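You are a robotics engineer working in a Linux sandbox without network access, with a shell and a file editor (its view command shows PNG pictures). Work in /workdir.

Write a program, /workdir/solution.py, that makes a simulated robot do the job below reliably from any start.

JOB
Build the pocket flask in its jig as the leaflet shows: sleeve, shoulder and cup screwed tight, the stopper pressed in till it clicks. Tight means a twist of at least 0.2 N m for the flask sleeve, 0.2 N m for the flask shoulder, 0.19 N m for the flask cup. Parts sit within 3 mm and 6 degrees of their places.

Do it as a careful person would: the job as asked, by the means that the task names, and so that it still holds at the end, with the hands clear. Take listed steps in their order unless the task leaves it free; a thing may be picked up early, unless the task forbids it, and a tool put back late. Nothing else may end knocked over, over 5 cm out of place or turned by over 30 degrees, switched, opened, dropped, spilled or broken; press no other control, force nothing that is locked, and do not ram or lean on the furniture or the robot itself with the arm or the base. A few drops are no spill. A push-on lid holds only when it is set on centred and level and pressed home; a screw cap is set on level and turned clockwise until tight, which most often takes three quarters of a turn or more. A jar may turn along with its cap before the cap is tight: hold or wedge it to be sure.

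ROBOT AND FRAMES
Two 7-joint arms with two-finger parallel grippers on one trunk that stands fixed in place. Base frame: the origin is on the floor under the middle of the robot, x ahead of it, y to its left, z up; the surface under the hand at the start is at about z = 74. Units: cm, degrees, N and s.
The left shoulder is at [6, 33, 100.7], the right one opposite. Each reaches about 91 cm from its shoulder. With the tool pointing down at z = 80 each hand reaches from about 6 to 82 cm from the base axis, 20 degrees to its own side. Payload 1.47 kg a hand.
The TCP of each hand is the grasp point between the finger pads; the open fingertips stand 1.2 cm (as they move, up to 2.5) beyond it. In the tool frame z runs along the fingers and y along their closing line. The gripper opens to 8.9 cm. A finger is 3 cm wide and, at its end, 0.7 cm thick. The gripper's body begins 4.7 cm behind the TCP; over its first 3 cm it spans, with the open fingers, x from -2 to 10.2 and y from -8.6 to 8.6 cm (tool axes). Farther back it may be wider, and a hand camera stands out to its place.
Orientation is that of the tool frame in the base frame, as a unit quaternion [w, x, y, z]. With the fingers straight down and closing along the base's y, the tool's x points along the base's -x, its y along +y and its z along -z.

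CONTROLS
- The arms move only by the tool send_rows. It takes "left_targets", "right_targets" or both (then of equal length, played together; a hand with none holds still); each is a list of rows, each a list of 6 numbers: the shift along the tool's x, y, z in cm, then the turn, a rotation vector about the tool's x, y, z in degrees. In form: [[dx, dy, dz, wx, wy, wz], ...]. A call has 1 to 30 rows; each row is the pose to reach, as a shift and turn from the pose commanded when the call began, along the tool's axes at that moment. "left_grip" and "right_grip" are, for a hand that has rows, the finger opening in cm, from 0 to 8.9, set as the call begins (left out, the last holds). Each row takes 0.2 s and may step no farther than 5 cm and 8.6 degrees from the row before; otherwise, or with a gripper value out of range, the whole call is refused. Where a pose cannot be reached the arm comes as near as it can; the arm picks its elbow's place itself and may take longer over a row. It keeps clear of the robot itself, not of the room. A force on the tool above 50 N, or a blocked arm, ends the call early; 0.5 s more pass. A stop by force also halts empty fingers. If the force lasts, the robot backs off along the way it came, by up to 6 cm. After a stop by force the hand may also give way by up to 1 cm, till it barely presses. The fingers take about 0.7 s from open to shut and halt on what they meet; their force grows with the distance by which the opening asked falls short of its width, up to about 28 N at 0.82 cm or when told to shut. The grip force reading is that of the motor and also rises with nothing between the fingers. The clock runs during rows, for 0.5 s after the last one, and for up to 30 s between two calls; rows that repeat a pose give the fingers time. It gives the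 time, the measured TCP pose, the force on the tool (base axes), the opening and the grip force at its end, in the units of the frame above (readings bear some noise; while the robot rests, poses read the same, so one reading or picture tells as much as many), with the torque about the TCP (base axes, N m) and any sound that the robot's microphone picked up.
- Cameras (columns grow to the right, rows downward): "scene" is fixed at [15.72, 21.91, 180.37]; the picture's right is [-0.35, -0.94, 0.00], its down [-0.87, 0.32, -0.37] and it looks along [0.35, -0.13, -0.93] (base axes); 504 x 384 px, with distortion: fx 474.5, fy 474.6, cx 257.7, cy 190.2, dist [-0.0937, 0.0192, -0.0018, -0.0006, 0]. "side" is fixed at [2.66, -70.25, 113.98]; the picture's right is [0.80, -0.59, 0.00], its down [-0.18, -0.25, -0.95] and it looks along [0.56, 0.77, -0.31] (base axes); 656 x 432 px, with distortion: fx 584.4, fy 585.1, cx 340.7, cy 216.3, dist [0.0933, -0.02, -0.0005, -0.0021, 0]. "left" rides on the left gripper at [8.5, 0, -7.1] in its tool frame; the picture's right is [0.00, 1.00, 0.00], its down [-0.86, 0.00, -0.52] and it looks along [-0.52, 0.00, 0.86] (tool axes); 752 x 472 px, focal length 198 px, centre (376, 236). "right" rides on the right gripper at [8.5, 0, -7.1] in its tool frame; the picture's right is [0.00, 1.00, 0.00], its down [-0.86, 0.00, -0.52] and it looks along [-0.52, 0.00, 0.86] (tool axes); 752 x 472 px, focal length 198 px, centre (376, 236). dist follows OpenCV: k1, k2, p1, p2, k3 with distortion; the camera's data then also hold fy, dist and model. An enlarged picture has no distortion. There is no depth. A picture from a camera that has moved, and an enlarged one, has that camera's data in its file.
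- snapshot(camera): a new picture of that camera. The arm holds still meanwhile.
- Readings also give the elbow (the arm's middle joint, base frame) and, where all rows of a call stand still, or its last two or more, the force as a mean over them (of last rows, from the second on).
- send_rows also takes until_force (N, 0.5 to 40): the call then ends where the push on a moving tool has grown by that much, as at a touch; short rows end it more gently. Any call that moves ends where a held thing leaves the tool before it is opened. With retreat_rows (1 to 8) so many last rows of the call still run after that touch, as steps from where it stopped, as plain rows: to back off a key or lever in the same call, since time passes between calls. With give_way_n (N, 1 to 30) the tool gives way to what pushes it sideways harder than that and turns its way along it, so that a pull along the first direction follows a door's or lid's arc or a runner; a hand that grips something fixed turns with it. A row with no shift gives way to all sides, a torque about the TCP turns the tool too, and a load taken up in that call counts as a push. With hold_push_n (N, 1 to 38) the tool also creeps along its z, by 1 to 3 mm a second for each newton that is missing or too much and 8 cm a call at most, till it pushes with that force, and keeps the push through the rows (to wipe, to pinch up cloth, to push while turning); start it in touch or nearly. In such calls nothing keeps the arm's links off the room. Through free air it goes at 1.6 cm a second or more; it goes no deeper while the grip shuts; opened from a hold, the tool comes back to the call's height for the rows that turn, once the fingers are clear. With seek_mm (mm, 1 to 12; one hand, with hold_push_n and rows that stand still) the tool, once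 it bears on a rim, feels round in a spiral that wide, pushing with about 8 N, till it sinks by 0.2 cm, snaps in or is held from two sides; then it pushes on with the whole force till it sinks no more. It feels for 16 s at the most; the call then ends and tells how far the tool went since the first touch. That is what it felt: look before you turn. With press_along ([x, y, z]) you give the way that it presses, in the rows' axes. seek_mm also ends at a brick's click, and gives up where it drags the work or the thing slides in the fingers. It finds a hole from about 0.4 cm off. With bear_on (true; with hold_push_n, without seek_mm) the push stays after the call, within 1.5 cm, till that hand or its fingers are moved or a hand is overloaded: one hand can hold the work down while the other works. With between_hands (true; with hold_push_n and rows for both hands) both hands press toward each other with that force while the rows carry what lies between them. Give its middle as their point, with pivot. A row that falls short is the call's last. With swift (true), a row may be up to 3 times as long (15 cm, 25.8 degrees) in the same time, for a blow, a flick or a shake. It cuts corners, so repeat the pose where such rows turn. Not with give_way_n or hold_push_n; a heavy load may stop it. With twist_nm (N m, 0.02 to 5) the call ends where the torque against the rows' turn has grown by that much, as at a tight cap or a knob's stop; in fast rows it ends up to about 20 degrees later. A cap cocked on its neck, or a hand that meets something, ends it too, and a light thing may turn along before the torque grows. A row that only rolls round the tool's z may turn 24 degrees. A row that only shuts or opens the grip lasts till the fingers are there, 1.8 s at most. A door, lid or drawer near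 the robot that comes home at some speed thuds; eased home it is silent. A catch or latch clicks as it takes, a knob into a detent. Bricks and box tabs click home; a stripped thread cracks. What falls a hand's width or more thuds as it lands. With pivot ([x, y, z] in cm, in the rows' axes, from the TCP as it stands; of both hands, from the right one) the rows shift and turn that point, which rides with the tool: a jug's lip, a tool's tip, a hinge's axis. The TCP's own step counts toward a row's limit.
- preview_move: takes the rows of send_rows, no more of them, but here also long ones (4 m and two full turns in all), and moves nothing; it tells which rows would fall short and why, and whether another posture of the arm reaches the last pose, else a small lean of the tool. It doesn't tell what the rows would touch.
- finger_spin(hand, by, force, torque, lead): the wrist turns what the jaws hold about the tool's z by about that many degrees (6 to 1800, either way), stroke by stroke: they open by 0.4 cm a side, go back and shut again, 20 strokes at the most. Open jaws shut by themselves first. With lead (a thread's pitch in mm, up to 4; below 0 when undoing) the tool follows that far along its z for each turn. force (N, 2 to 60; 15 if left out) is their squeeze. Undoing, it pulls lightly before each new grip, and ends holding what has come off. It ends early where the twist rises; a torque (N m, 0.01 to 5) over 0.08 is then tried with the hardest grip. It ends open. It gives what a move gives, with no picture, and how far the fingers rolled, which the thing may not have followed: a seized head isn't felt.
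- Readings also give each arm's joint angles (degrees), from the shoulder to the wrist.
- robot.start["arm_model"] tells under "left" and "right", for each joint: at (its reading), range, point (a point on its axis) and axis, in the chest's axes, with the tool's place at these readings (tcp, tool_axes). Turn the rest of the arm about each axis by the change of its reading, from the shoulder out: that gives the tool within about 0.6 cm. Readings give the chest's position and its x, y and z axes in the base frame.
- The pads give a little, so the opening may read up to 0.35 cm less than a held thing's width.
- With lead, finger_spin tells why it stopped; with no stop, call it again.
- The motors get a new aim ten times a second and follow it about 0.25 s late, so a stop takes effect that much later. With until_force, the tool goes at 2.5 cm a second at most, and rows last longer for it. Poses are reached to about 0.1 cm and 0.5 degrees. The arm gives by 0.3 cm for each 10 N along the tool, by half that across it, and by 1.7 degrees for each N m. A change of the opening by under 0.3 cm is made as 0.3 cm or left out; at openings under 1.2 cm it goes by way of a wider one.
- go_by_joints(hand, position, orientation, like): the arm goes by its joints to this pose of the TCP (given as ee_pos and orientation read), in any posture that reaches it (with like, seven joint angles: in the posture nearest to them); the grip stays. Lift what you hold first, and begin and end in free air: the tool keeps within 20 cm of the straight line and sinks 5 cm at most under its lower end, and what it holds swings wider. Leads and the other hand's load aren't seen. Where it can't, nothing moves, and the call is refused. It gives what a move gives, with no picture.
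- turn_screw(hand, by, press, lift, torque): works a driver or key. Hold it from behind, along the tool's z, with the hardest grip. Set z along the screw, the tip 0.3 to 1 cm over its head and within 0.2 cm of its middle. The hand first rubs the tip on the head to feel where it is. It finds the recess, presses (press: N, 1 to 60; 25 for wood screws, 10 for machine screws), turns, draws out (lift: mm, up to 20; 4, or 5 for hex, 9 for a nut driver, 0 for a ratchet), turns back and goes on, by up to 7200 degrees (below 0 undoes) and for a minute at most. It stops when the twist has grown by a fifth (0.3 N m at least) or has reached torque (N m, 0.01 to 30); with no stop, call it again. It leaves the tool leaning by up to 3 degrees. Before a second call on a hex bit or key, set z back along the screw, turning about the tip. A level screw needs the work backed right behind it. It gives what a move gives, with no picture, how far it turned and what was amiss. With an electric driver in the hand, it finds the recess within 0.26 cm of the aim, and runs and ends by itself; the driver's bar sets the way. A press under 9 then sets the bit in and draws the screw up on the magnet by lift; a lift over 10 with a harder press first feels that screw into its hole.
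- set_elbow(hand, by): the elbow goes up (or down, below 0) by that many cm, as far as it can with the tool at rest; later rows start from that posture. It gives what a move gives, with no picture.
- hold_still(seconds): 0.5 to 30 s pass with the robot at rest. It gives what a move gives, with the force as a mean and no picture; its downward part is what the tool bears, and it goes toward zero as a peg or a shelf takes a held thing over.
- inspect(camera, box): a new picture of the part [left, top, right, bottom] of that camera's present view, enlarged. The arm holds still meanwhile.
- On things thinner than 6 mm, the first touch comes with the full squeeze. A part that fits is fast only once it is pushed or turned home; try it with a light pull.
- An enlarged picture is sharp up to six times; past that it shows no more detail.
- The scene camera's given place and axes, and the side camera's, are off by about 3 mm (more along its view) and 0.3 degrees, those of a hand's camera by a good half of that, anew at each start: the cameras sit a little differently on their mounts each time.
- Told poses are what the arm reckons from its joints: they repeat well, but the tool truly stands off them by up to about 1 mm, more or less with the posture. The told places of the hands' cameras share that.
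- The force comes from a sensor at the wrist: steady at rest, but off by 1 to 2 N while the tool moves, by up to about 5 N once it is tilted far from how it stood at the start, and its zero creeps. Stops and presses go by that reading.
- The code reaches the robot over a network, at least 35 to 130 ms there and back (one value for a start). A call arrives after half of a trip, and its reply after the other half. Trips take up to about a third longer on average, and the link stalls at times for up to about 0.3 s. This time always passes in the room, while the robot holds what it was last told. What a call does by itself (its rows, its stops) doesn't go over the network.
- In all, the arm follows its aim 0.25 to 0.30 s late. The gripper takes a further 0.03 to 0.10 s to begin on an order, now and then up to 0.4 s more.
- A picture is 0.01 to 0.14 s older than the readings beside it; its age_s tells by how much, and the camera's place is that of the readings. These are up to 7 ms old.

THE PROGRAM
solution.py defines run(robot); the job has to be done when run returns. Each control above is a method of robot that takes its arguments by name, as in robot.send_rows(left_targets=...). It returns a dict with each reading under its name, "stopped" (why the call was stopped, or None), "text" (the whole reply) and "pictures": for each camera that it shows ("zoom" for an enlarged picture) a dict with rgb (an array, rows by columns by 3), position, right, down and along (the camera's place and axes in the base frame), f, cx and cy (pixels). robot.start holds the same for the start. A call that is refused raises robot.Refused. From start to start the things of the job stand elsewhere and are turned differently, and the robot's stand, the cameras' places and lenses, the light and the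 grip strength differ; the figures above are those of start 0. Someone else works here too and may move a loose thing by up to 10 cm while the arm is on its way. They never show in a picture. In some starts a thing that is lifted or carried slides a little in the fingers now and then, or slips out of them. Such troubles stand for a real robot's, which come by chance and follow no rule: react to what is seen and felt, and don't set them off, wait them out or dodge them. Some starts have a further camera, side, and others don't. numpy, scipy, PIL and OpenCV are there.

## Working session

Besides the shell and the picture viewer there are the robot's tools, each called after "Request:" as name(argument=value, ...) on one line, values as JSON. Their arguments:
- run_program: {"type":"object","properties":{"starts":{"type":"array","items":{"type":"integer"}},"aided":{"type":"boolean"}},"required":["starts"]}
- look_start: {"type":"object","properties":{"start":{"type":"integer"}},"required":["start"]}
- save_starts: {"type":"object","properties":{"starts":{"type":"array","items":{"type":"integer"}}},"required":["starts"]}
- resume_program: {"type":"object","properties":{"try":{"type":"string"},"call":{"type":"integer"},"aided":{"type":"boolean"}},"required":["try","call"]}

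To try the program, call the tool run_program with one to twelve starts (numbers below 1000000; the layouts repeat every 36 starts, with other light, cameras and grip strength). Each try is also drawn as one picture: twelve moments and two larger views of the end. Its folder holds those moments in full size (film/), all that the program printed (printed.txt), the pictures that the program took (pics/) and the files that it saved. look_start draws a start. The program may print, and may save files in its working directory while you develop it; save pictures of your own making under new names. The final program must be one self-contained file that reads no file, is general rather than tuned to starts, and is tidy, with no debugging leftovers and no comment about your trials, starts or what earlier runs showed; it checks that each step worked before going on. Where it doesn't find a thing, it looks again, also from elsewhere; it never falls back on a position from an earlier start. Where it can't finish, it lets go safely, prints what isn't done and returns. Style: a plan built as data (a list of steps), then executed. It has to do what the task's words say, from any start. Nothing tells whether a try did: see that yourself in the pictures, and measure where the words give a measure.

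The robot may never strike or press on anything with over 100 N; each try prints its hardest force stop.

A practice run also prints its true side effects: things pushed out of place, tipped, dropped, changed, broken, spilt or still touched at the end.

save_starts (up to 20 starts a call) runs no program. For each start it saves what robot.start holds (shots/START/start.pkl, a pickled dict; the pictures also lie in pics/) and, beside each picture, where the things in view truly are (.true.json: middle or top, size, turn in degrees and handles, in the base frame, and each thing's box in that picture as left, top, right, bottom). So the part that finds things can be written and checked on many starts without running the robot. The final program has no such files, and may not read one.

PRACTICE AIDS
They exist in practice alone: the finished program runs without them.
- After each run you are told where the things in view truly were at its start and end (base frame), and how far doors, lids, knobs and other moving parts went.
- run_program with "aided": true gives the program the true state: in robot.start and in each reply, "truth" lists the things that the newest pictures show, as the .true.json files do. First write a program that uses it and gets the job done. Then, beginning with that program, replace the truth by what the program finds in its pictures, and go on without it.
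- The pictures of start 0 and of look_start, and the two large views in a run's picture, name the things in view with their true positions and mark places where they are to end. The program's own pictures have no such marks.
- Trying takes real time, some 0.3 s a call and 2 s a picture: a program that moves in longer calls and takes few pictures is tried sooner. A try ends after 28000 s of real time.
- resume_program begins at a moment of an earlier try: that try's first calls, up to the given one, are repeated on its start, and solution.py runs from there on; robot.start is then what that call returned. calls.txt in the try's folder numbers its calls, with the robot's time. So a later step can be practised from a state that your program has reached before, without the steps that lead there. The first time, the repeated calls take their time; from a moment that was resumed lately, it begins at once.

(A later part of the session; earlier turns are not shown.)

```bash
cd /workdir; cat src/h_work.py
```

```text
# ---------------------------------------------------------------- the work

PITCH = 3.5                 # of the threads, mm
LEAST_TWIST = 0.3           # what has to do if the fingers slip before a part's own twist is reached
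TRIES = 10
SETBACKS = (Trouble, LookupError, ValueError)           # the last two: a thing or a way that was counted on is missing


class Builder:
    def __init__(self, robot):
        self.robot = robot
        self.arms = [Arm(robot, "left"), Arm(robot, "right")]
        self.bench = Bench()
        self.trusted = False    # whether the loose parts are thought to be where the bench has them
        self.surveys = 0
        self.built = []         # the parts that are home
        self.holder = None      # the arm that holds a part
        self.load = None        # that part's step
        self.grasp = None       # its pose in the tool frame
        self.handled = set()    # the parts that have been lifted, and so may have fallen
        self.stray = None       # the part last handled, which may have got onto the jig unseen

    @property
    def jig(self):
        return self.bench.things[JIG]

    @property
    def held(self):
        return self.holder.pose @ self.grasp

    def stack(self, without=None):
        return [(shape, self.bench.things[shape]) for shape in [JIG] + self.built if shape is not without]

    # -------- getting about

    def balls(self, arm, opening):
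        """The hand and what it holds."""
        hand = hand_balls(round(opening, 1))
        return np.r_[hand, load_balls(self.load.part, self.grasp)] if arm is self.holder else hand

    def travel(self, arm, goal, opening=None):
        """Goes up, across and down by feel to a stance, no higher over the things between than it takes."""
        balls = self.balls(arm, max(opening or 0, arm.opening))

        def room(stances, doubt=0):
            return self.bench.room([stance.pose for stance in stances], balls, doubt=doubt).min()

        start, goal, routes = arm.stance, arm.unwound(goal), []
        limit = max(STRETCH - 1, *(np.linalg.norm(arm.posture(end.pose)[0]) for end in (start, goal)))
        at_ends = min(1.5, room([start, goal]) - 0.1)
        between = min(1.5, room([start.at_height(125), goal.at_height(125)]) - 0.1)
        for height in start.p[2] + np.arange(0, 45, 1.5):
            stops = [start.at_height(height), goal.at_height(max(height, goal.p[2]))]
            if max(abs(start.tilt), abs(goal.tilt)) > 20 and abs(goal.yaw - start.yaw) > 30:
                stops[1:1] = [Stance(stop.p, stop.yaw) for stop in stops]   # it turns with the fingers down
            up, across, down = ([arm.drawn_in(stance, limit) for stance in leg] for leg in
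                                (arm.line(stops[0]), arm.line(*stops[1:], start=stops[0]), arm.line(goal, start=stops[-1])))
            lack = max(at_ends - room(up + down), 0) + max(between - room(across, doubt=2 if arm is self.holder else 10), 0)
            routes.append((lack, up + across, down if height > goal.p[2] + 0.1 else []))
            if not lack or height > 120:
                break
        lack, over, down = min(routes, key=lambda route: route[0])
        arm.follow(over, opening, ease=True, **({"until_force": 5} if lack else {}))
        arm.follow(down, until_force=5)

    def rest(self, arm):
        """Where a hand waits: up and to its own side."""
        return Stance(np.array([46, max(arm.sign * self.bench.middle + 33, 27) * arm.sign, 103.0]), 180 - 90 * arm.sign)

    def park(self, arm):
        if np.linalg.norm(arm.pose.p - self.rest(arm).p) > 1:
            self.travel(arm, self.rest(arm))
            if abs(arm.read("joint angles")[2]) > 60:
                arm.take_posture(ELBOW_UP)

    def go(self, arm, stance, opening):
        """Brings one hand to a stance, with the other one out of its way."""
        for other in self.arms:
            if other is not arm:
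                self.park(other)
        self.travel(arm, stance, opening)

    # -------- looking round

    def view(self, point, side=None):
        """Brings a hand's camera over a point, if it can from the given side; returns that arm."""
        cost, arm, stance = easiest_view(self.bench, self.arms, point, side)
        if cost >= NEVER:
            raise Trouble("no hand gets there to look")
        self.go(arm, stance, 8.9)
        return arm

    def look_round(self):
        """Pictures of the whole bench from above, half of them by each hand, from other places each time."""
        shift, pictures = (0, 3, -3)[self.surveys % 3], []
        if not self.surveys:
            for arm in self.arms:
                arm.take_posture(ELBOW_UP, self.rest(arm).pose)
        self.surveys += 1
        for arm, (outer, inner) in zip(self.arms, ((28, 4), (-26, 0))):
            for x, y, yaw in [(x, outer, 90) for x in (42, 54, 66)] + [(x, inner, 70) for x in (66, 54, 42)]:
                stance = Stance(np.array([x + shift, y - arm.sign * abs(shift), 101.0]), 180 + yaw * arm.sign, 31)
                self.go(arm, arm.drawn_in(stance, STRETCH - 1), 8.9)
                pictures.append(arm.look())
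        return pictures

    def survey(self, wanted):
        """Finds the loose parts, and looks closer at the wanted one and at the liner, whose glass is hard to make out."""
        known = {shape: pose for shape, pose in self.bench.things.items() if shape in FIXTURES + self.built}
        self.trusted = False
        benches = [replace(bench, shunned=self.bench.shunned) for bench in read_bench(self.look_round(), known, wanted)]
        self.bench, self.arms[0].outermost = benches[0], benches[0].wall - 13.5
        liner = {} if LINER in known or wanted is LINER else {LINER: self.look_closer(LINER)}
        for bench in benches:
            self.bench = bench.having(liner)
            with suppress(Trouble):
                self.look_closer(wanted)
                self.trusted, self.stray = True, None
                return
        raise Unseen(wanted)

    def look_closer(self, part):
        """Makes out how a part lies, if need be from a second side; returns its pose."""
        pose, side = self.bench.things.get(part), None
        for _ in range(2 if pose else 0):
            arm = self.view(np.r_[part.spot(pose)[:2], part.top(pose)], side)
            if self.sight_loose(arm, part, any_way=True):
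                return self.bench.things[part]
            side = arm.pose.R[:, 1]
        raise Unseen(part)

    def sight_sleeve(self):
        """Tells the sleeve's top from its bottom by the thread that shows inside."""
        pose = self.bench.things[SLEEVE]
        ends = [(easiest_view(self.bench, self.arms, end([0, 0, SLEEVE.height]), end.axis if lies(end) else None), end)
                for end in (pose, SLEEVE.flipped(pose)) if end.axis[2] > -0.7]
        for (cost, arm, stance), end in sorted(ends, key=lambda entry: entry[0][0]):
            if cost >= NEVER:
                break
            self.go(arm, stance, 8.9)
            picture = arm.look(end([0, 0, SLEEVE.height]), 5)
            guess, _ = search(picture, SLEEVE_END, end, grid((X, 2.4, 0.12), (Y, 2.4, 0.12)), grid((Z, 6, 2)), 0.12)
            fit = refine([picture], SLEEVE_END, guess, [X, Y, 0.1 * Z], [3 * Z])
            _, thread = search(picture, SLEEVE_THREAD, fit.pose, grid((fit.pose.axis, 0.3, 0.02)), step=0.05)
            self.note("end", round(cost, 1), round(fit.match, 2), round(thread, 2))
            if fit.match > 0.48 and abs(thread - 0.3) > 0.05:
                self.bench.things[SLEEVE] = fit.pose if thread > 0.3 else SLEEVE.flipped(fit.pose)
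                return
        raise Unseen(SLEEVE)

    def calibrate(self, arm):
        """Looks at the jig from two opposite sides, which tells its place and how the camera sits."""
        fits, axes = [], []
        for side in (90, 270):
            stance = Stance(self.jig([0, 0, 11]), heading(self.jig.p - arm.shoulder) + side)
            self.go(arm, arm.drawn_in(stance, STRETCH - 1), 7)
            picture = arm.look(self.jig([0, 0, 2]), 5)
            guess, _ = search(picture, JIG, self.jig, grid((X, 1.0, 0.1), (Y, 1.0, 0.1)), span(6, 2)[:, None] * Z)
            fits.append(refine([picture], JIG, guess, [X, Y, Z], [3 * Z]))
            axes.append(picture.tool.R)
        if min(fit.match for fit in fits) < 0.6:
            del self.bench.things[JIG]
            raise Trouble("the jig does not show clearly")
        answer = np.linalg.lstsq(np.vstack([np.c_[X, Y, -R] for R in axes]),
                                 np.concatenate([fit.pose.p - BENCH * Z for fit in fits]), rcond=None)[0]
        arm.mount = arm.mount + answer[2:]
        arm.axis = np.r_[answer[:2], BENCH]
        self.bench.things[JIG] = Pose(arm.axis, fits[-1].pose.R)

    # -------- taking a part

    def sight_loose(self, arm, part, any_way=False):
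        """Measures a part's place from close by, with any_way also its tilt; tells whether it showed."""
        pose = self.bench.things[part]
        picture = arm.look(part.middle(pose), np.hypot(part.radius, part.height / 2) + 1.5 + any_way)
        others = self.bench.near(part.middle(pose), without=part)
        if part.long and lies(pose):
            fit = find_lying(picture, part, pose, part is not SLEEVE, others)
        elif not part.long and part is not RING and (any_way or part in self.handled or not self.bench.stands(part)):
            fit = find_fallen(picture, part, part.spot(pose), others)
        else:
            guess, _ = search(picture, part, pose, grid((X, 1.2, 0.1), (Y, 1.2, 0.1)), grid((Z, 6 * (part is RING), 2)),
                              others=others)
            fit = refine([picture], part, guess, [X, Y], [3 * Z], others)
            if fit.match < 0.55:
                fit = find_askew(picture, part, pose, others)
        self.note("loose", part.name, part.middle(fit.pose), fit.pose.axis, round(fit.match, 2))
        if fit.match < (0.45 if part is LINER else 0.55) or part.middle(fit.pose)[1] > self.bench.wall - 1.2:
            return False
        ends_alike = part is SPRING and fit.pose.axis @ pose.axis < -0.5
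        self.bench.things[part] = part.flipped(fit.pose) if ends_alike else fit.pose
        return True

    def shun(self, part, stance, why):
        """Notes that the part could not be taken from this stance, and that it has to be found anew."""
        self.bench.shunned += (stance,)
        self.stray = part if self.bench.on_jig(part) else None
        del self.bench.things[part]
        return Trouble(why)

    def pick(self, way):
        """Takes a part, after a close look at it, and lifts it."""
        step, arm, part, pose = way.step, way.arm, way.step.part, self.bench.things[way.step.part]
        top, yaw, on_jig = part.top(pose), way.pick_yaw, self.bench.on_jig(part)
        self.note("way", part.name, way.arm.side, np.array([way.cost, way.lean, way.pick_yaw, way.put_yaw]), way.goal.p)
        self.go(arm, step.stance(pose, yaw, way.lean).at_height(top + 4.5), step.gap)
        if not on_jig:
            if not self.sight_loose(arm, part):
                raise Unseen(part)
            if angle_between(self.bench.things[part].axis, pose.axis) > 30:
                raise Trouble("it lies otherwise than it seemed to")
            pose = self.bench.things[part]
        stance = step.stance(pose, yaw + wrap(heading(pose.axis) + step.endwise - yaw, 180) * lies(pose), way.lean)
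        arm.move(stance.at_height(top + 3))
        if arm.feel(stance.p, force=4, step=0.45) and arm.pose.p[2] > stance.p[2] + 0.2:
            raise self.shun(part, stance, "the fingers met something beside it")
        self.grasp = arm.pose.inverse @ pose
        self.grasp = self.grasp.shifted(-(self.grasp([0, 0, step.hold])[1] + step.offset) * Y)
        arm.grip(step.width - step.squeeze)
        self.note("grip", arm.opening, arm.read("grip_force"), arm.force)
        if abs(arm.opening - step.width) > 0.4 and not step.soft:
            arm.grip(step.gap - 0.4)
            raise self.shun(part, stance, "the fingers do not hold it as meant")
        if on_jig and step.twist:
            arm.call("finger_spin", by=-720, force=25, lead=-PITCH)
        self.lift(arm, step)

    def lift(self, arm, step):
        self.holder, self.load, self.stray, arm.heard = arm, step, step.part, ""
        self.handled.add(step.part)
        del self.bench.things[step.part]
        arm.move(arm.stance.shifted(3 * Z), step=1.0)

    def sight_held(self):
        """Measures how the part sits in the fingers, in which it may have slid."""
        arm, step, pose = self.holder, self.load, self.held
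        part = step.part.all_round if step.fallen else step.part
        picture = arm.look(part.middle(pose), np.hypot(part.radius, part.height / 2) + 1)
        across = arm.pose.R[:, 1]
        pivot = across * (part is not SPRING)   # its coils would also fit farther off, so it may only slide lengthwise
        ahead = np.cross(pivot, pose.axis)
        squash = np.eye(3) - np.outer(across, across) * step.soft * (1 - (arm.opening + 0.05) / step.width)
        pose = Pose(pose.p, squash @ pose.R)
        turns = [3 * pose.axis] * (step.way_round is not None)
        fit = refine([picture], part, pose, [0.05 * ahead, 0.1 * across, 0.02 * pose.axis], turns)
        if fit.match < 0.7:
            guess, _ = search(picture, part, pose.shifted(-0.4 * pose.axis), grid((ahead, 1.0, 0.1), (pose.axis, 1.2, 0.1)),
                              span(18, 3)[:, None] * pivot)
            slid = refine([picture], part, guess, [ahead, 0.1 * across, pose.axis], [5 * pivot] + turns)
            fit = slid if slid.match > max(0.5, fit.match + 0.15) else fit
        if fit.match < 0.35:
            raise Trouble("it does not show between the fingers")
        pose = Pose(fit.pose.p, Rotation.from_matrix(np.linalg.solve(squash, fit.pose.R)).as_matrix())
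        self.grasp = arm.pose.inverse @ (find_facing(picture, part, pose) if part in (FOOT, RING) else pose)

    def let_go(self):
        """Opens the fingers and draws them clear of the part."""
        arm, step, pose = self.holder, self.load, self.held
        if step.soft:
            arm.grip(step.width + 0.02)     # it springs back and slides down between the fingers
        arm.grip(step.gap - 0.4)
        self.holder, self.bench.things[step.part] = None, pose
        if abs(arm.stance.tilt) > 35:
            arm.move(arm.stance.shifted(2 * Z - 4 * arm.aim.axis), step=2)
        else:
            arm.move(arm.drawn_in(arm.stance.at_height(step.part.top(pose) + 4.5), STRETCH + 0.3), step=1.5)

    def level(self, place, turn_by=0.0):
        """The stance in which the held part stands upright at this place."""
        now = self.holder.stance
        lean = np.degrees(np.arcsin(self.held.axis @ turn(now.yaw * Z) @ -X))
        stance = Stance(np.zeros(3), now.yaw + turn_by, now.tilt + lean)
        return stance.shifted(place - stance.pose.R @ self.grasp.p)

    def put_down(self, way):
< truncated lines 276-295 >
...moving a neighbour of the part away."""
        way = plan_way(self.bench)
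        other = way.cost > 8 and in_the_way(self.bench, part, steps, plan_way)
        if not other:
            return way
        self.carry(choose_way(self.bench, self.arms, other, spots_beside(self.bench, self.arms, other.part, 4)))
        return plan_way(self.bench)

    def set_right(self, steps):
        """Stands the first step's part up if it lies on its side or on its head."""
        part = steps[0].part
        step = replace(steps[0], wall=0.0, soft=part in (CUSHION, SEAL), fallen=not part.long)
        if part is SLEEVE:
            self.sight_sleeve()
        for moves_left in range(4, -1, -1):
            if self.bench.stands(part):
                return
            way = moves_left and self.with_room(part, steps, lambda bench: way_to_right(bench, self.arms, step))
            if not way or not way.arm:
                raise Trouble("it cannot be stood up")
            self.carry(way)
            if part.flat and lies(way.goal):    # it topples over its lower edge
                self.bench.things[part] = resting(part, part.spot(way.goal) - 0.8 * part.radius * unit(way.goal.axis * [1, 1, 0]))
            if step.fallen:
                self.look_closer(part)

    def bring_within_reach(self, steps):
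        """Moves the next part aside if it is hard to take, and before a tall one goes on, all that it would hinder."""
        for k, step in enumerate(steps if steps[0].part.long else steps[:1]):
            if self.bench.stands(step.part):
                self.carry(self.with_room(step.part, steps, lambda bench: way_in_time(bench, self.arms, step, steps[:k])))

    # -------- fitting a part

    def sight_mark(self):
        """Where the holding hand's camera, standing as it does, sees the axis that the part has to go on."""
        arm, mark = self.holder, self.load.mark
        pose = Pose(np.r_[arm.axis[:2], self.bench.things[mark].p[2]], self.bench.things[mark].R)
        picture = arm.look(pose([0, 0, mark.height]), mark.radius + 1)
        others = self.stack(mark) + [(self.load.part, self.held)]
        guess, _ = search(picture, mark, pose, grid((X, 0.25, 0.05), (Y, 0.25, 0.05)), step=0.05, others=others)
        fit = refine([picture], mark, guess, [0.2 * X, 0.2 * Y], others=others, reach=0.08)
        return (fit.pose.p if fit.match > 0.45 else arm.axis)[:2]

    def lower(self, axis, lowest, force):
        """Lets the held part down along the axis until it meets this force or is at the lowest height."""
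        arm = self.holder
        for height in [*np.arange(self.held.p[2] - 4, lowest + 1.5, -4.0), lowest]:
            if arm.feel(np.r_[axis, height] - arm.pose.R @ self.grasp.p, force, step=0.2 if height == lowest else 0.3):
                return

    def hover(self, place):
        """Brings a soft part, which cannot feel its way, to the very place where it is to be let go."""
        self.lower(place[:2], place[2], force=3)
        for _ in range(6):
            miss = self.held.p - place
            self.note("hover", miss)
            if np.hypot(*miss[:2]) < 0.04 and abs(miss[2]) < 0.08:
                return
            self.holder.feel(self.holder.pose.p - miss / 2)     # the arm overshoots such small steps
        if np.linalg.norm(self.held.p - place) > 0.25:
            raise Trouble("the hand does not get it over its seat")

    def seat(self, way):
        """Brings the held part over the jig and lowers it onto its seat, feeling for the way in if it bears on a rim."""
        step, arm, part = way.step, way.arm, way.step.part
        top, rest = self.bench.top, BENCH + step.seat + step.early
        overs = [arm.drawn_in(aside(step.stance(Pose(np.r_[arm.axis[:2], top + rise]), way.put_yaw, way.lean)), STRETCH)
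                 for rise in np.arange(1.7, 14)]
        room = self.bench.room([over.pose for over in overs], self.balls(arm, arm.opening))
        for _ in range(3):
            self.travel(arm, overs[np.minimum(room, 1).argmax()])
            self.sight_held()
            axis = self.sight_mark()
            facing = heading(self.held.R[:, 0])
            turn_by = (wrap(heading(self.jig.R[:, 0]) - facing, 60) if part is FOOT
                       else 0 if step.way_round is None else wrap(step.way_round - facing))
            stance = self.level(np.r_[axis, top + 0.6], turn_by)
            arm.move(stance.at_height(max(stance.p[2] + 1.1, arm.aim.p[2])), stance, step=1.5)
            if step.soft:
                return self.hover(np.r_[axis, rest])
            lowest = rest if part is SPRING else rest - 0.4
            self.lower(axis, lowest, force=3)
            self.note("put", self.held.p - arm.axis, arm.force)
            if self.held.p[2] > rest + 0.2:
                self.lower(axis, lowest, force=9)
                self.note("firm", self.held.p - arm.axis, arm.force)
            if self.held.p[2] > rest + 0.25:
                arm.bear(8, rows=5, seek_mm=3)
                self.note("seek", self.held.p - arm.axis, arm.force, arm.reading["stopped"])
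            if self.held.p[2] < rest + 0.3:
                return
            arm.move(arm.stance.shifted((top + 1.7 - self.held.p[2]) * Z), step=1.0)
        raise Trouble("it does not go down to its seat")

    def press(self):
        arm = self.holder
        for force in (24, 30, 36):
            arm.bear(force, rows=10)
            self.note("press", force, self.held.p - arm.axis, arm.force, arm.heard)
            if "click" in arm.heard or "snap" in arm.heard:
                return
        self.let_go()
        raise Trouble("it does not click")

    def coax(self, step):
        """Draws a soft ring that hangs askew over its neck with the shut fingers' edge, then eases off to let it drop."""
        pose = self.bench.things[step.part]
        hole, uphill = (pose([0, 0, step.part.height]) - self.jig.p) * [1, 1, 0], turn(heading(-pose.axis) * Z) @ X
        stances, extra = [], []
        for slant, side in product((0, 20, -20), (1, -1)):
            stance = Stance(self.jig([0, 0, step.seat + 0.95]), heading(side * uphill) + slant)
            stances.append(stance.shifted(stance.pose.R @ [1.5 * side, 0, -tip_reach(0)]))
            extra.append(abs(slant) / 30)
        _, arm, stance = easiest(self.bench, self.arms, stances, 0, self.bench.stack, np.array(extra))
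        stance = stance.shifted(arm.axis - self.jig.p)
        self.note("coax", arm.side, hole)
        self.go(arm, arm.drawn_in(stance.shifted(hole + 0.3 * uphill + 3 * Z), STRETCH + 0.3), 0)
        arm.feel(stance.p + hole + 0.3 * uphill, force=4, step=0.3)
        for along in (0.3, 1.15, 0.5):
            arm.feel(stance.p + along * uphill, force=4, step=0.05)
            self.note("drag", arm.pose.p - stance.p, arm.force)
        arm.move(arm.drawn_in(arm.stance.shifted(3 * Z), STRETCH + 0.3), step=1.0)

    def grip_anew(self, step):
        """Lets go of the part on the jig and sets the open fingers upright round it; returns the arm that does so."""
        self.let_go()
        rest = (step.seat + step.early) * Z
        stances = [step.stance(Pose(self.jig.p + rest), yaw, 0) for yaw in range(0, 360, 10)]
        _, arm, stance = easiest(self.bench, self.arms, stances, step.gap, self.bench.stack)
        stance = stance.shifted(arm.axis - self.jig.p)
        self.go(arm, arm.drawn_in(stance.at_height(self.bench.top + 3), STRETCH + 0.3), step.gap)
        arm.feel(stance.p, force=4, step=0.45)
        self.holder, self.grasp = arm, arm.pose.inverse @ Pose(arm.axis + rest)
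        return arm

    def screw(self, step):
        """Turns the part until it is tight, with a fresh, upright grip if the hand leans."""
        arm, rolled = self.grip_anew(step) if abs(self.holder.stance.tilt) > 2.5 else self.holder, 0
        for twist in (step.twist, step.twist, LEAST_TWIST, LEAST_TWIST):
            arm.call("finger_spin", by=720, force=25, torque=twist, lead=PITCH)
            rolled += arm.reading["fingers rolled"]
            self.note("spin", self.held.p - arm.axis, rolled, arm.reading["stopped"], arm.force, arm.reading.get("heard"))
            if "twist" in str(arm.reading["stopped"]) and rolled > 400:
                return
        self.let_go()
        raise Trouble("it does not screw down")

    def sight_on_jig(self, step, enough, arm=None):
        """Fits the part on the jig, from several sides until the match is enough; the arm, if given, stands ready to look."""
        part, others, best = step.part, self.stack(), Fit(self.jig, 0.0)
        for side in [None] * bool(arm) + [Y, -Y]:
            if side is not None:
                arm = self.view(self.jig([0, 0, max(step.seat + part.height, self.bench.top - BENCH)]), side)
            home = Pose(arm.axis + step.seat * Z, turn((step.way_round or 0) * Z))
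            picture = arm.look(home([0, 0, part.height]), part.radius + 2 + 0.6 * step.soft)
            shifts = grid((X, 0.3, 0.05), (Y, 0.3, 0.05), (Z, 0.45, 0.15)) + 0.3 * Z
            guess, _ = search(picture, part, home, shifts, step=0.05, others=others)
            if part is RING:
                guess = find_facing(picture, part, guess, others)
            fit = refine([picture], part, guess, [X, Y, Z], [5 * X, 5 * Y, 3 * Z], others)
            if step.soft:
                fit = max(fit, find_hanging(picture, part, home, others), key=lambda fit: fit.match)
            elif fit.match < 0.75:
                askew = find_askew(picture, part, Pose(home.p + 0.6 * Z, guess.R), others)
                fit = askew if askew.match > fit.match + 0.1 else fit
            off = part.middle(fit.pose) - part.middle(home)
            self.note("check", off, round(angle_between(fit.pose.axis, Z), 1), round(heading(fit.pose.R[:, 0]), 1), round(fit.match, 2))
            if fit.match > best.match and off[2] > -0.3:
                best = Fit(Pose(self.jig([0, 0, step.seat]) + off, fit.pose.R), fit.match)
            if best.match > enough:
                break
        return best

    def check(self, step, arm=None):
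        """Makes sure by eye that the part is home; if not, notes where on the jig it lies."""
        home, enough = Pose(self.jig([0, 0, step.seat]), turn((step.way_round or 0) * Z)), 0.7 if step.soft else 0.6
        fit = self.sight_on_jig(step, enough, arm)
        self.peek(step, "after")
        off, turned = fit.pose.p - home.p, step.way_round and wrap(heading(fit.pose.R[:, 0]) - step.way_round)
        if fit.match > enough:
            self.bench.things[step.part] = step.as_found(fit.pose)
            if max(off[2] / 0.27, np.hypot(*off[:2]) / 0.35, angle_between(fit.pose.axis, Z) / 4.5, abs(turned or 0) / 2.5) > step.slack:
                raise Trouble("it sits askew")
        elif not (step.twist or step.pressed):      # those were felt to be home
            del self.bench.things[step.part]
            raise Trouble("it does not show on the jig")
        self.bench.things[step.part] = home

    # -------- the steps

    def fit(self, steps):
        """One try at the first of these steps, from wherever its part is now."""
        step = steps[0]
        if step.soft and self.bench.on_jig(step.part):
            self.coax(step)
            return self.check(step)
        if self.bench.on_jig(step.part) and not (step.twist or step.pressed):
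            with suppress(Trouble):     # from another side it may prove to be home after all
                return self.check(step)
        if not self.bench.on_jig(step.part):
            if not self.trusted or step.part not in self.bench.things:
                self.survey(step.part)
            for arm in self.arms[::-1]:
                if arm.axis is None:
                    self.calibrate(arm)
            self.set_right(steps)
            self.bring_within_reach(steps)
        way = way_home(self.bench, self.arms, step)
        if not way.arm:
            raise Trouble("there is no way to take it")
        self.pick(way)
        self.seat(way)
        if step.pressed:
            self.press()
        if step.twist:
            self.screw(step)
        arm = self.holder
        self.let_go()
        self.check(step, arm)

    def free_hands(self):
        """Sets down what a hand still holds."""
        arm, step = self.holder, self.load
        if arm and (step.soft or arm.opening > step.width - 0.6):
            self.put_down(way_back(self.bench, arm, step, self.held))
        self.holder = None

    def recover(self, step):
        """After a trouble: frees the hands and finds the part, plainly on the jig, else on the bench, else dimly on the jig."""
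        self.free_hands()
        if self.bench.on_jig(step.part):
            return
        fit = self.sight_on_jig(step, 0.78) if self.stray is step.part else Fit(None, 0.0)
        if fit.match <= 0.78:
            try:
                return self.survey(step.part)
            except Trouble:
                if fit.match < 0.6:
                    raise
        self.bench.things[step.part] = step.as_found(fit.pose)

    def build(self, plan):
        """Works through the plan; returns the steps that could not be done."""
        for k, step in enumerate(plan):
            for attempt in range(TRIES):
                try:
                    if attempt:
                        self.recover(step)
                    self.fit(plan[k:])
                    self.built.append(step.part)
                    print(f"{step.part.name}: done")
                    break
                except SETBACKS as trouble:
                    print(f"{step.part.name}: {trouble}")
                    self.note("TROUBLE", step.part.name, trouble)
            else:
                return plan[k:]
        return []

    def stand_back(self):
        """Leaves the hands empty and clear of the work."""
        for _ in range(2):
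            with suppress(*SETBACKS):
                self.free_hands()
                for arm in self.arms:
                    self.park(arm)


PLAN = [
    Step(FOOT, JIG, seat=1.2, hold=1.1, sure=(-22, 0)),
    Step(SPRING, FOOT, seat=2.8, hold=1.0, early=0.65, slack=2.2, sure=(-8, 8)),
    Step(CUSHION, FOOT, seat=4.0, hold=1.1, wall=0.75),
    Step(LINER, CUSHION, seat=4.85, hold=8.0),
    Step(SPACER, LINER, seat=14.7, hold=0.2),
    Step(SLEEVE, JIG, seat=3.4, hold=11.0, early=0.55, twist=0.5),
    Step(SEAL, SPACER, seat=16.75, hold=0.2, early=0.7, soft=True, sure=(-15, 15)),
    Step(SHOULDER, SLEEVE, seat=16.1, hold=0.85, early=0.55, twist=0.5),
    Step(RING, SHOULDER, seat=17.9, hold=0.1, way_round=-89),
    Step(STOPPER, SHOULDER, seat=18.9, hold=1.4, early=0.1, pressed=True),
    Step(BEAKER, RING, seat=19.45, hold=1.0),
    Step(CUP, RING, seat=18.5, hold=0.9, early=0.55, twist=0.4),
]


def run(robot):
    builder = Builder(robot)
    left = builder.build(PLAN)
    builder.stand_back()
    print("Not done: " + ", ".join(step.part.name for step in left) if left else "The flask is built.")
```

```bash
cd /workdir; cat src/e_survey.py src/d_bench.py
```

```text
# ---------------------------------------------------------------- finding the things on the bench

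LAYER = 0.4                 # the room over the bench is mapped in layers this far apart
ON_BOSS = 1.95              # how high the carrying ring lies on its boss
BORDER = 40                 # cells added round a layer, so that it can be shifted
MAT_BLUE_TO_RED = 1.45
GUESSES = 5                 # so many places are looked at for a part before the bench is surveyed anew


def shows_mat(rgb):
    """Which pixels show the green mat."""
    red, green, blue = cv2.split(cv2.GaussianBlur(rgb.astype(np.float32), (0, 0), 1))
    return green - np.maximum(red, blue) > 0.1 * (green + 15)


def balanced(rgb):
    """The picture without the cast of the light, which the mat tells."""
    mat = rgb[shows_mat(rgb)] + 1.0
    cast = np.median(mat[:, 2] / mat[:, 0]) / MAT_BLUE_TO_RED if len(mat) else 1.0
    return (rgb * cast ** np.array([0.5, 0, -0.5])).astype(np.float32)


def likeness(rgb, colour):
    """How well each pixel agrees with a colour, from 0 to 1; its tint counts more than its brightness."""
    tint = np.log(np.array(colour, np.float32) + 12)
    off = np.log(rgb + 12) - tint
    brighter = off.mean(-1)
    return np.exp(-off.var(-1) / (0.07 + 0.2 * tint.std()) ** 2 - (brighter / 0.9) ** 2)


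def edge_field(picture):
    """Edges as vectors along the bench, with their angle doubled so that both sides of an edge agree."""
    field = sum(slope * complex(*axis[:2]) for slope, axis in zip(picture.slopes(0.8), picture.axes))
    field = (field ** 2).sum(-1)
    field /= np.abs(field) + 0.05 ** 2
    return np.dstack([field.real, field.imag]).astype(np.float32)


class Overview:
    """Pictures from above, laid over each other at each height: only what truly lies at that height agrees."""

    def __init__(self, pictures):
        self.pictures = pictures
        rows, columns = np.indices(pictures[0].rgb.shape[:2])
        rays = unit(np.dstack([columns - MIDDLE[0], rows - MIDDLE[1], np.full(rows.shape, FOCAL)]))
        free = pictures[0].shows(pictures[0].eye + 40 * rays @ pictures[0].axes)
        self.weight = (ndimage.binary_erosion(free, iterations=4) * rays[..., 2] ** 3).astype(np.float32)
        self._seen, self._layers = {}, {}

    def flattened(self, images, height):
        """One image for each picture, each as it lies on the cells at this height over the bench."""
        corners = np.float32([(0, 0), (99, 0), (99, 99), (0, 99)])
        for picture, image in zip(self.pictures, images):
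            uv = picture.project(CELLS[0, 0] + np.c_[corners[:, ::-1] * CELL, [height] * 4])
            yield cv2.warpPerspective(image, cv2.getPerspectiveTransform(np.float32(uv), corners), CELLS.shape[1::-1])

    def layer(self, colour, k):
        """How well the k-th layer agrees with a colour, or with None its edges, in per cent."""
        if colour not in self._seen:
            self._seen = {key: seen for key, seen in self._seen.items() if key is None}     # one colour at a time
            self._seen[colour] = [np.atleast_3d(likeness(balanced(picture.rgb), colour) if colour else edge_field(picture))
                                  * self.weight[..., None] for picture in self.pictures]
        if (colour, k) not in self._layers:
            weight = sum(self.flattened([self.weight] * len(self.pictures), k * LAYER)) + 0.1
            layer = np.atleast_3d(sum(self.flattened(self._seen[colour], k * LAYER))) / weight[..., None]
            layer = np.pad(np.int8(np.round(100 * layer)), [(BORDER, BORDER)] * 2 + [(0, 0)])
            self._layers[colour, k] = layer.transpose(2, 0, 1).copy()
        return self._layers[colour, k]

    def agreement(self, colour, points, factors):
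        """For each cell, the mean over the points if they are placed there."""
        rows, columns = CELLS.shape[:2]
        total = np.zeros((rows, columns), np.float32)
        for (i, j, k), factor in zip(np.round(points / [CELL, CELL, LAYER]).astype(int) + [BORDER, BORDER, 0], factors):
            for plane, share in zip(self.layer(colour, k), factor):
                total += np.float32(share) * plane[i:i + rows, j:j + columns]
        return total / 100 / max(len(points), 1)

    def score(self, shape, pose):
        """For each cell, how well the pictures show the shape there; the pose is counted from the cell."""
        eye = pose.inverse(500 * Z)
        lowest = shape.top(pose) - 1 if shape.long and not lies(pose) else -1   # steep walls mirror the mat
        points, ways = shape.edges(eye, gap=0.4)
        points, ways, skin = pose(points), ways @ pose.R.T, pose(shape.skin(eye))
        level, skin = (np.abs(ways[:, 2]) < 0.7) & (points[:, 2] > lowest), skin[skin[:, 2] > lowest]
        doubled = 2 * np.arctan2(ways[level, 1], ways[level, 0])
        edges = self.agreement(None, points[level], -np.c_[np.cos(doubled), np.sin(doubled)])
        return np.maximum(edges, 0) * self.agreement(shape.colour, skin, np.ones((len(skin), 1)))

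    @cached_property
    def covered(self):
        """The cells at which no picture shows the bare green mat."""
        mats = (shows_mat(balanced(picture.rgb)) * np.sign(self.weight) for picture in self.pictures)
        return ~patches(np.any([mat > 0.5 for mat in self.flattened(mats, 0)], axis=0), 1)


def patches(mask, size):
    """What is left of a mask over the cells where a square of this size fits in."""
    return cv2.morphologyEx(mask.astype(np.uint8), cv2.MORPH_OPEN, np.ones([int(size / CELL) | 1] * 2, np.uint8)) > 0


def distance_to(mask):
    return (CELL * ndimage.distance_transform_edt(~mask)).astype(np.float32)


def footprint(shape, pose):
    """For each cell, its distance from the shape as seen from above."""
    return shape.distance(pose.inverse(CELLS + (shape.middle(pose)[2] - BENCH) * Z))


def resting_poses(shape, any_way):
    """The ways in which a shape may rest, counted from the point under its middle; the odd ones only with any_way."""
    ways = [(yaw, 0) for yaw in range(0, {RING: 360, JIG: 60}.get(shape, 1), 10)]
    if any_way and shape.under:
        ways += [(0, 180)]
    if shape.long or (any_way and shape is not RING):
        ways += [(yaw, shape.lying) for yaw in range(0, 180 if shape is SLEEVE else 360, 5 if shape.long else 15)]
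    return [resting(shape, np.zeros(3), *way) for way in ways]


class Candidates:
    """For each cell, the pose in which a shape is best seen there, and its score."""

    def __init__(self, overview, shape, plates, any_way):
        self.shape, self.poses = shape, []
        self.scores, self.choice = np.zeros(plates.shape, np.float32), np.zeros(plates.shape, np.uint8)
        clear = distance_to(plates) > 1     # a plate's edge looks like a short part on its side
        for pose in resting_poses(shape, any_way):
            if shape in FIXTURES:
                places = [(0, plates)]
            elif pose.axis[2] > 0.7:
                places = [(0, ~plates), (ON_BOSS if shape is RING else PLATE, 0.7 * plates)]
            else:
                places = [(0, ~plates if shape.long else 0.7 * clear)]
            for height, chance in places:
                self.poses.append(pose.shifted(height * Z))
                scores = overview.score(shape if pose.axis[2] > 0.7 else shape.all_round, self.poses[-1]) * chance
                self.choice[scores > self.scores] = len(self.poses) - 1
                self.scores = np.maximum(self.scores, scores)

    def best(self):
        cell = np.unravel_index(self.scores.argmax(), self.scores.shape)
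        return self.poses[self.choice[cell]].shifted(CELLS[cell])

    def rule_out(self, shape, pose):
        """No two things stand in one place, but for the ring on its boss."""
        if {shape, self.shape} != {RING, BOSS}:
            self.scores[footprint(shape, pose) < self.shape.radius / 2] = 0


def read_bench(pictures, known, wanted):
    """Finds the things that are not known and the bounds of the bench.

    The wanted part may lie in any way; there is one bench for each of its likeliest places."""
    overview, things = Overview(pictures), dict(known)
    x, y, covered = CELLS[..., 0], CELLS[..., 1], overview.covered
    solid = patches(covered, 6.4)
    plates = ndimage.binary_fill_holes(~solid) & solid
    beyond = solid & ~plates    # what is not mat and reaches out of the map
    if JIG not in things:
        jig = Candidates(overview, JIG, plates, False)
        if jig.scores.max() < 0.15:
            raise Trouble("the jig does not show")
        things[JIG] = jig.best()
    ahead, left = (CELLS - things[JIG].p).transpose(2, 0, 1)[:2]
    bench = Bench(wall=y[patches(~covered, 4)].max(initial=things[JIG].p[1]),
                  rack=y[beyond & (left < -35) & (np.abs(ahead) < 18)].max(initial=-np.inf),
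                  leaflet=x[beyond & (ahead > 12) & (np.abs(left) < 25)].min(initial=np.inf),
                  front=x[beyond & (ahead < -12) & (np.abs(left) < 35)].max(initial=-np.inf))
    free = (distance_to(beyond) > 1.5) & (x < bench.leaflet + 10) & (y > bench.rack)
    searches = {shape: Candidates(overview, shape, plates, shape is wanted) for shape in FIXTURES + PARTS if shape not in things}
    sought, benches = searches[wanted], []
    for candidates in searches.values():
        candidates.scores *= free & (y < bench.wall + 0.5 - candidates.shape.radius)
        for shape, pose in things.items():
            candidates.rule_out(shape, pose)
    while searches:
        surest = searches.pop(max(searches, key=lambda shape: searches[shape].scores.max()))
        if surest.scores.max() > 0.08:
            things[surest.shape] = surest.best()
            for candidates in {sought, *searches.values()} - {surest}:
                candidates.rule_out(surest.shape, things[surest.shape])
    unexplained = covered & (x > bench.front + 0.4)
    for shape, pose in things.items():
        if shape in PARTS and shape is not wanted:
            unexplained &= footprint(shape, pose) > 0.8
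    blobs = ndimage.uniform_filter(np.float32(unexplained & ~solid), int(1.5 * wanted.radius / CELL))
    sought.scores += 0.1 * free * blobs ** 2    # on its head it may show another colour
    for _ in range(GUESSES):
        things[wanted] = sought.best()
        apart = footprint(wanted, things[wanted])
        low = plates | patches(unexplained & (apart > 0.8), 1.4)
        benches.append(replace(bench, things=dict(things), flat=distance_to(low)))
        sought.scores[apart < 2] = 0
    return benches


# ---------------------------------------------------------------- room for the hand

LEAFLET_SLOPE, LEAFLET_HEIGHT = np.radians(58), 27.0
PLATE = 0.8                 # the thickness of the plates under the jig and the stands
CELL = 0.2                  # the bench is mapped in cells of this size, as far as the arms reach
CELLS = np.stack(np.meshgrid(np.arange(22, 98, CELL), np.arange(-62, 74, CELL), BENCH, indexing="ij"), -1)[:, :, 0]


def box_points(low, high, gap):
    """Points along the twelve edges of a box."""
    points = []
    for corner in product(*zip(low, high)):
        for k in np.flatnonzero(corner == low):
            count = int((high[k] - low[k]) / gap) + 2
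            points.append(corner + np.outer(np.linspace(0, high[k] - low[k], count), np.eye(3)[k]))
    return np.concatenate(points)


@cache
def hand_balls(opening):
    """The hand, its camera and the wrist as rows of x, y, z and radius in the tool frame."""
    boxes = list(hand_boxes(opening)) + [np.array([(6.9, -1.3, -9.5), (10.2, 1.3, -6.4)])]
    edges = np.concatenate([box_points(low, high, 0.8 if high[2] > 0 else 3.0) for low, high in boxes])
    edges = np.unique(edges.round(2), axis=0)
    round_ones = [(6.5, 0, -9.8, 0.9), (4.5, 0, -11.3, 0.9), (0, 0, -15, 5), (0, 0, -20, 5.5), (0, 0, -24.7, 7.5)]
    return np.r_[np.c_[edges, np.zeros(len(edges))], round_ones]


def load_balls(shape, grasp):
    """A held part, in the same form."""
    heights = np.linspace(0, shape.height, int(shape.height / 3) + 2)
    points = grasp([shape.radius * outward + z * Z for outward in compass(12) for z in heights])
    return np.c_[points, np.zeros(len(points))]


@dataclass
class Bench:
    """What is known to stand where."""
    things: dict = field(default_factory=dict)      # shape: pose
    wall: float = np.inf    # y of the wall on the left
    rack: float = -np.inf   # y at which the tall things on the right begin
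    leaflet: float = np.inf     # x of the leaflet's foot
    front: float = -np.inf      # x of the bench's front edge
    flat: np.ndarray = None     # over CELLS: how far it is to the plates and to other low things
    shunned: tuple = ()     # stances from which taking a part went wrong

    @property
    def middle(self):
        return self.things[JIG].p[1] if JIG in self.things else 0.0

    @property
    def stack(self):
        """The jig and what stands on it."""
        return [shape for shape in self.things if self.on_jig(shape)]

    @property
    def top(self):
        return max(shape.top(self.things[shape]) for shape in self.stack)

    def on_jig(self, shape):
        return {shape, JIG} <= self.things.keys() and np.linalg.norm((self.things[shape].p - self.things[JIG].p)[:2]) < 3.5

    def having(self, things):
        """The bench as it would be with these things at these poses."""
        return replace(self, things={**self.things, **things})

    def without(self, part):
        return replace(self, things={shape: pose for shape, pose in self.things.items() if shape is not part})

    def stands(self, part):
        return part in self.things and self.things[part].axis[2] > 0.7

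    def near(self, point, without):
        """The parts that could hide what is at this point."""
        return [(shape, pose) for shape, pose in self.things.items() if shape in PARTS and shape is not without
                and shape.distance(pose.inverse(point)) < 8]

    def within(self, arm, stance):
        """Whether the hand stays on its own side of the bench, so that the other arm is out of its way."""
        return (arm.sign * (stance.pose([[0, 0, 0], [0, 0, -17]])[:, 1] - self.middle)).min() > -9

    def from_plates(self, points):
        return sample(self.flat, (points[..., 1::-1] - CELLS[0, 0, 1::-1]) / CELL) if self.flat is not None else np.inf

    def room(self, poses, balls, skip=(), doubt=0.0):
        """For each tool pose, the least distance of the balls from all things but those to skip.

        With doubt, the loose things count as if they might have been moved that far."""
        points = np.array([pose(balls[:, :3]) for pose in poses])
        x, y, z = points[..., 0], points[..., 1], points[..., 2] - BENCH
        behind, radii = balls[:, 2] < -3, balls[:, 3]     # only the fingers may touch the bench
        over_screws = np.interp(z - PLATE, [-1, 0, 0.05, 0.6, 0.9, 100], [-6, 0, 0.3, 0.5, 1.8, 200])   # fingers sink as they shut
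        gaps = [self.wall - 1 - y, np.maximum(y - self.rack, z - 21),
                np.maximum((self.leaflet - x) * np.sin(LEAFLET_SLOPE) + z * np.cos(LEAFLET_SLOPE), z - LEAFLET_HEIGHT),
                np.where(behind, 2 * (z - np.minimum(radii, 4.5) - 0.3) + radii, np.inf),
                np.maximum(self.from_plates(points), np.where(behind, 2 * (z - 2 * PLATE), over_screws))]
        for shape, pose in self.things.items():
            if shape not in skip:
                gap = shape.distance(pose.inverse(points))
                if doubt and shape in PARTS and not self.on_jig(shape):
                    gap = np.maximum(gap - doubt, points[..., 2] - shape.top(pose))
                gaps.append(gap)
        return (np.min(gaps, axis=0) - radii).min(1)
```

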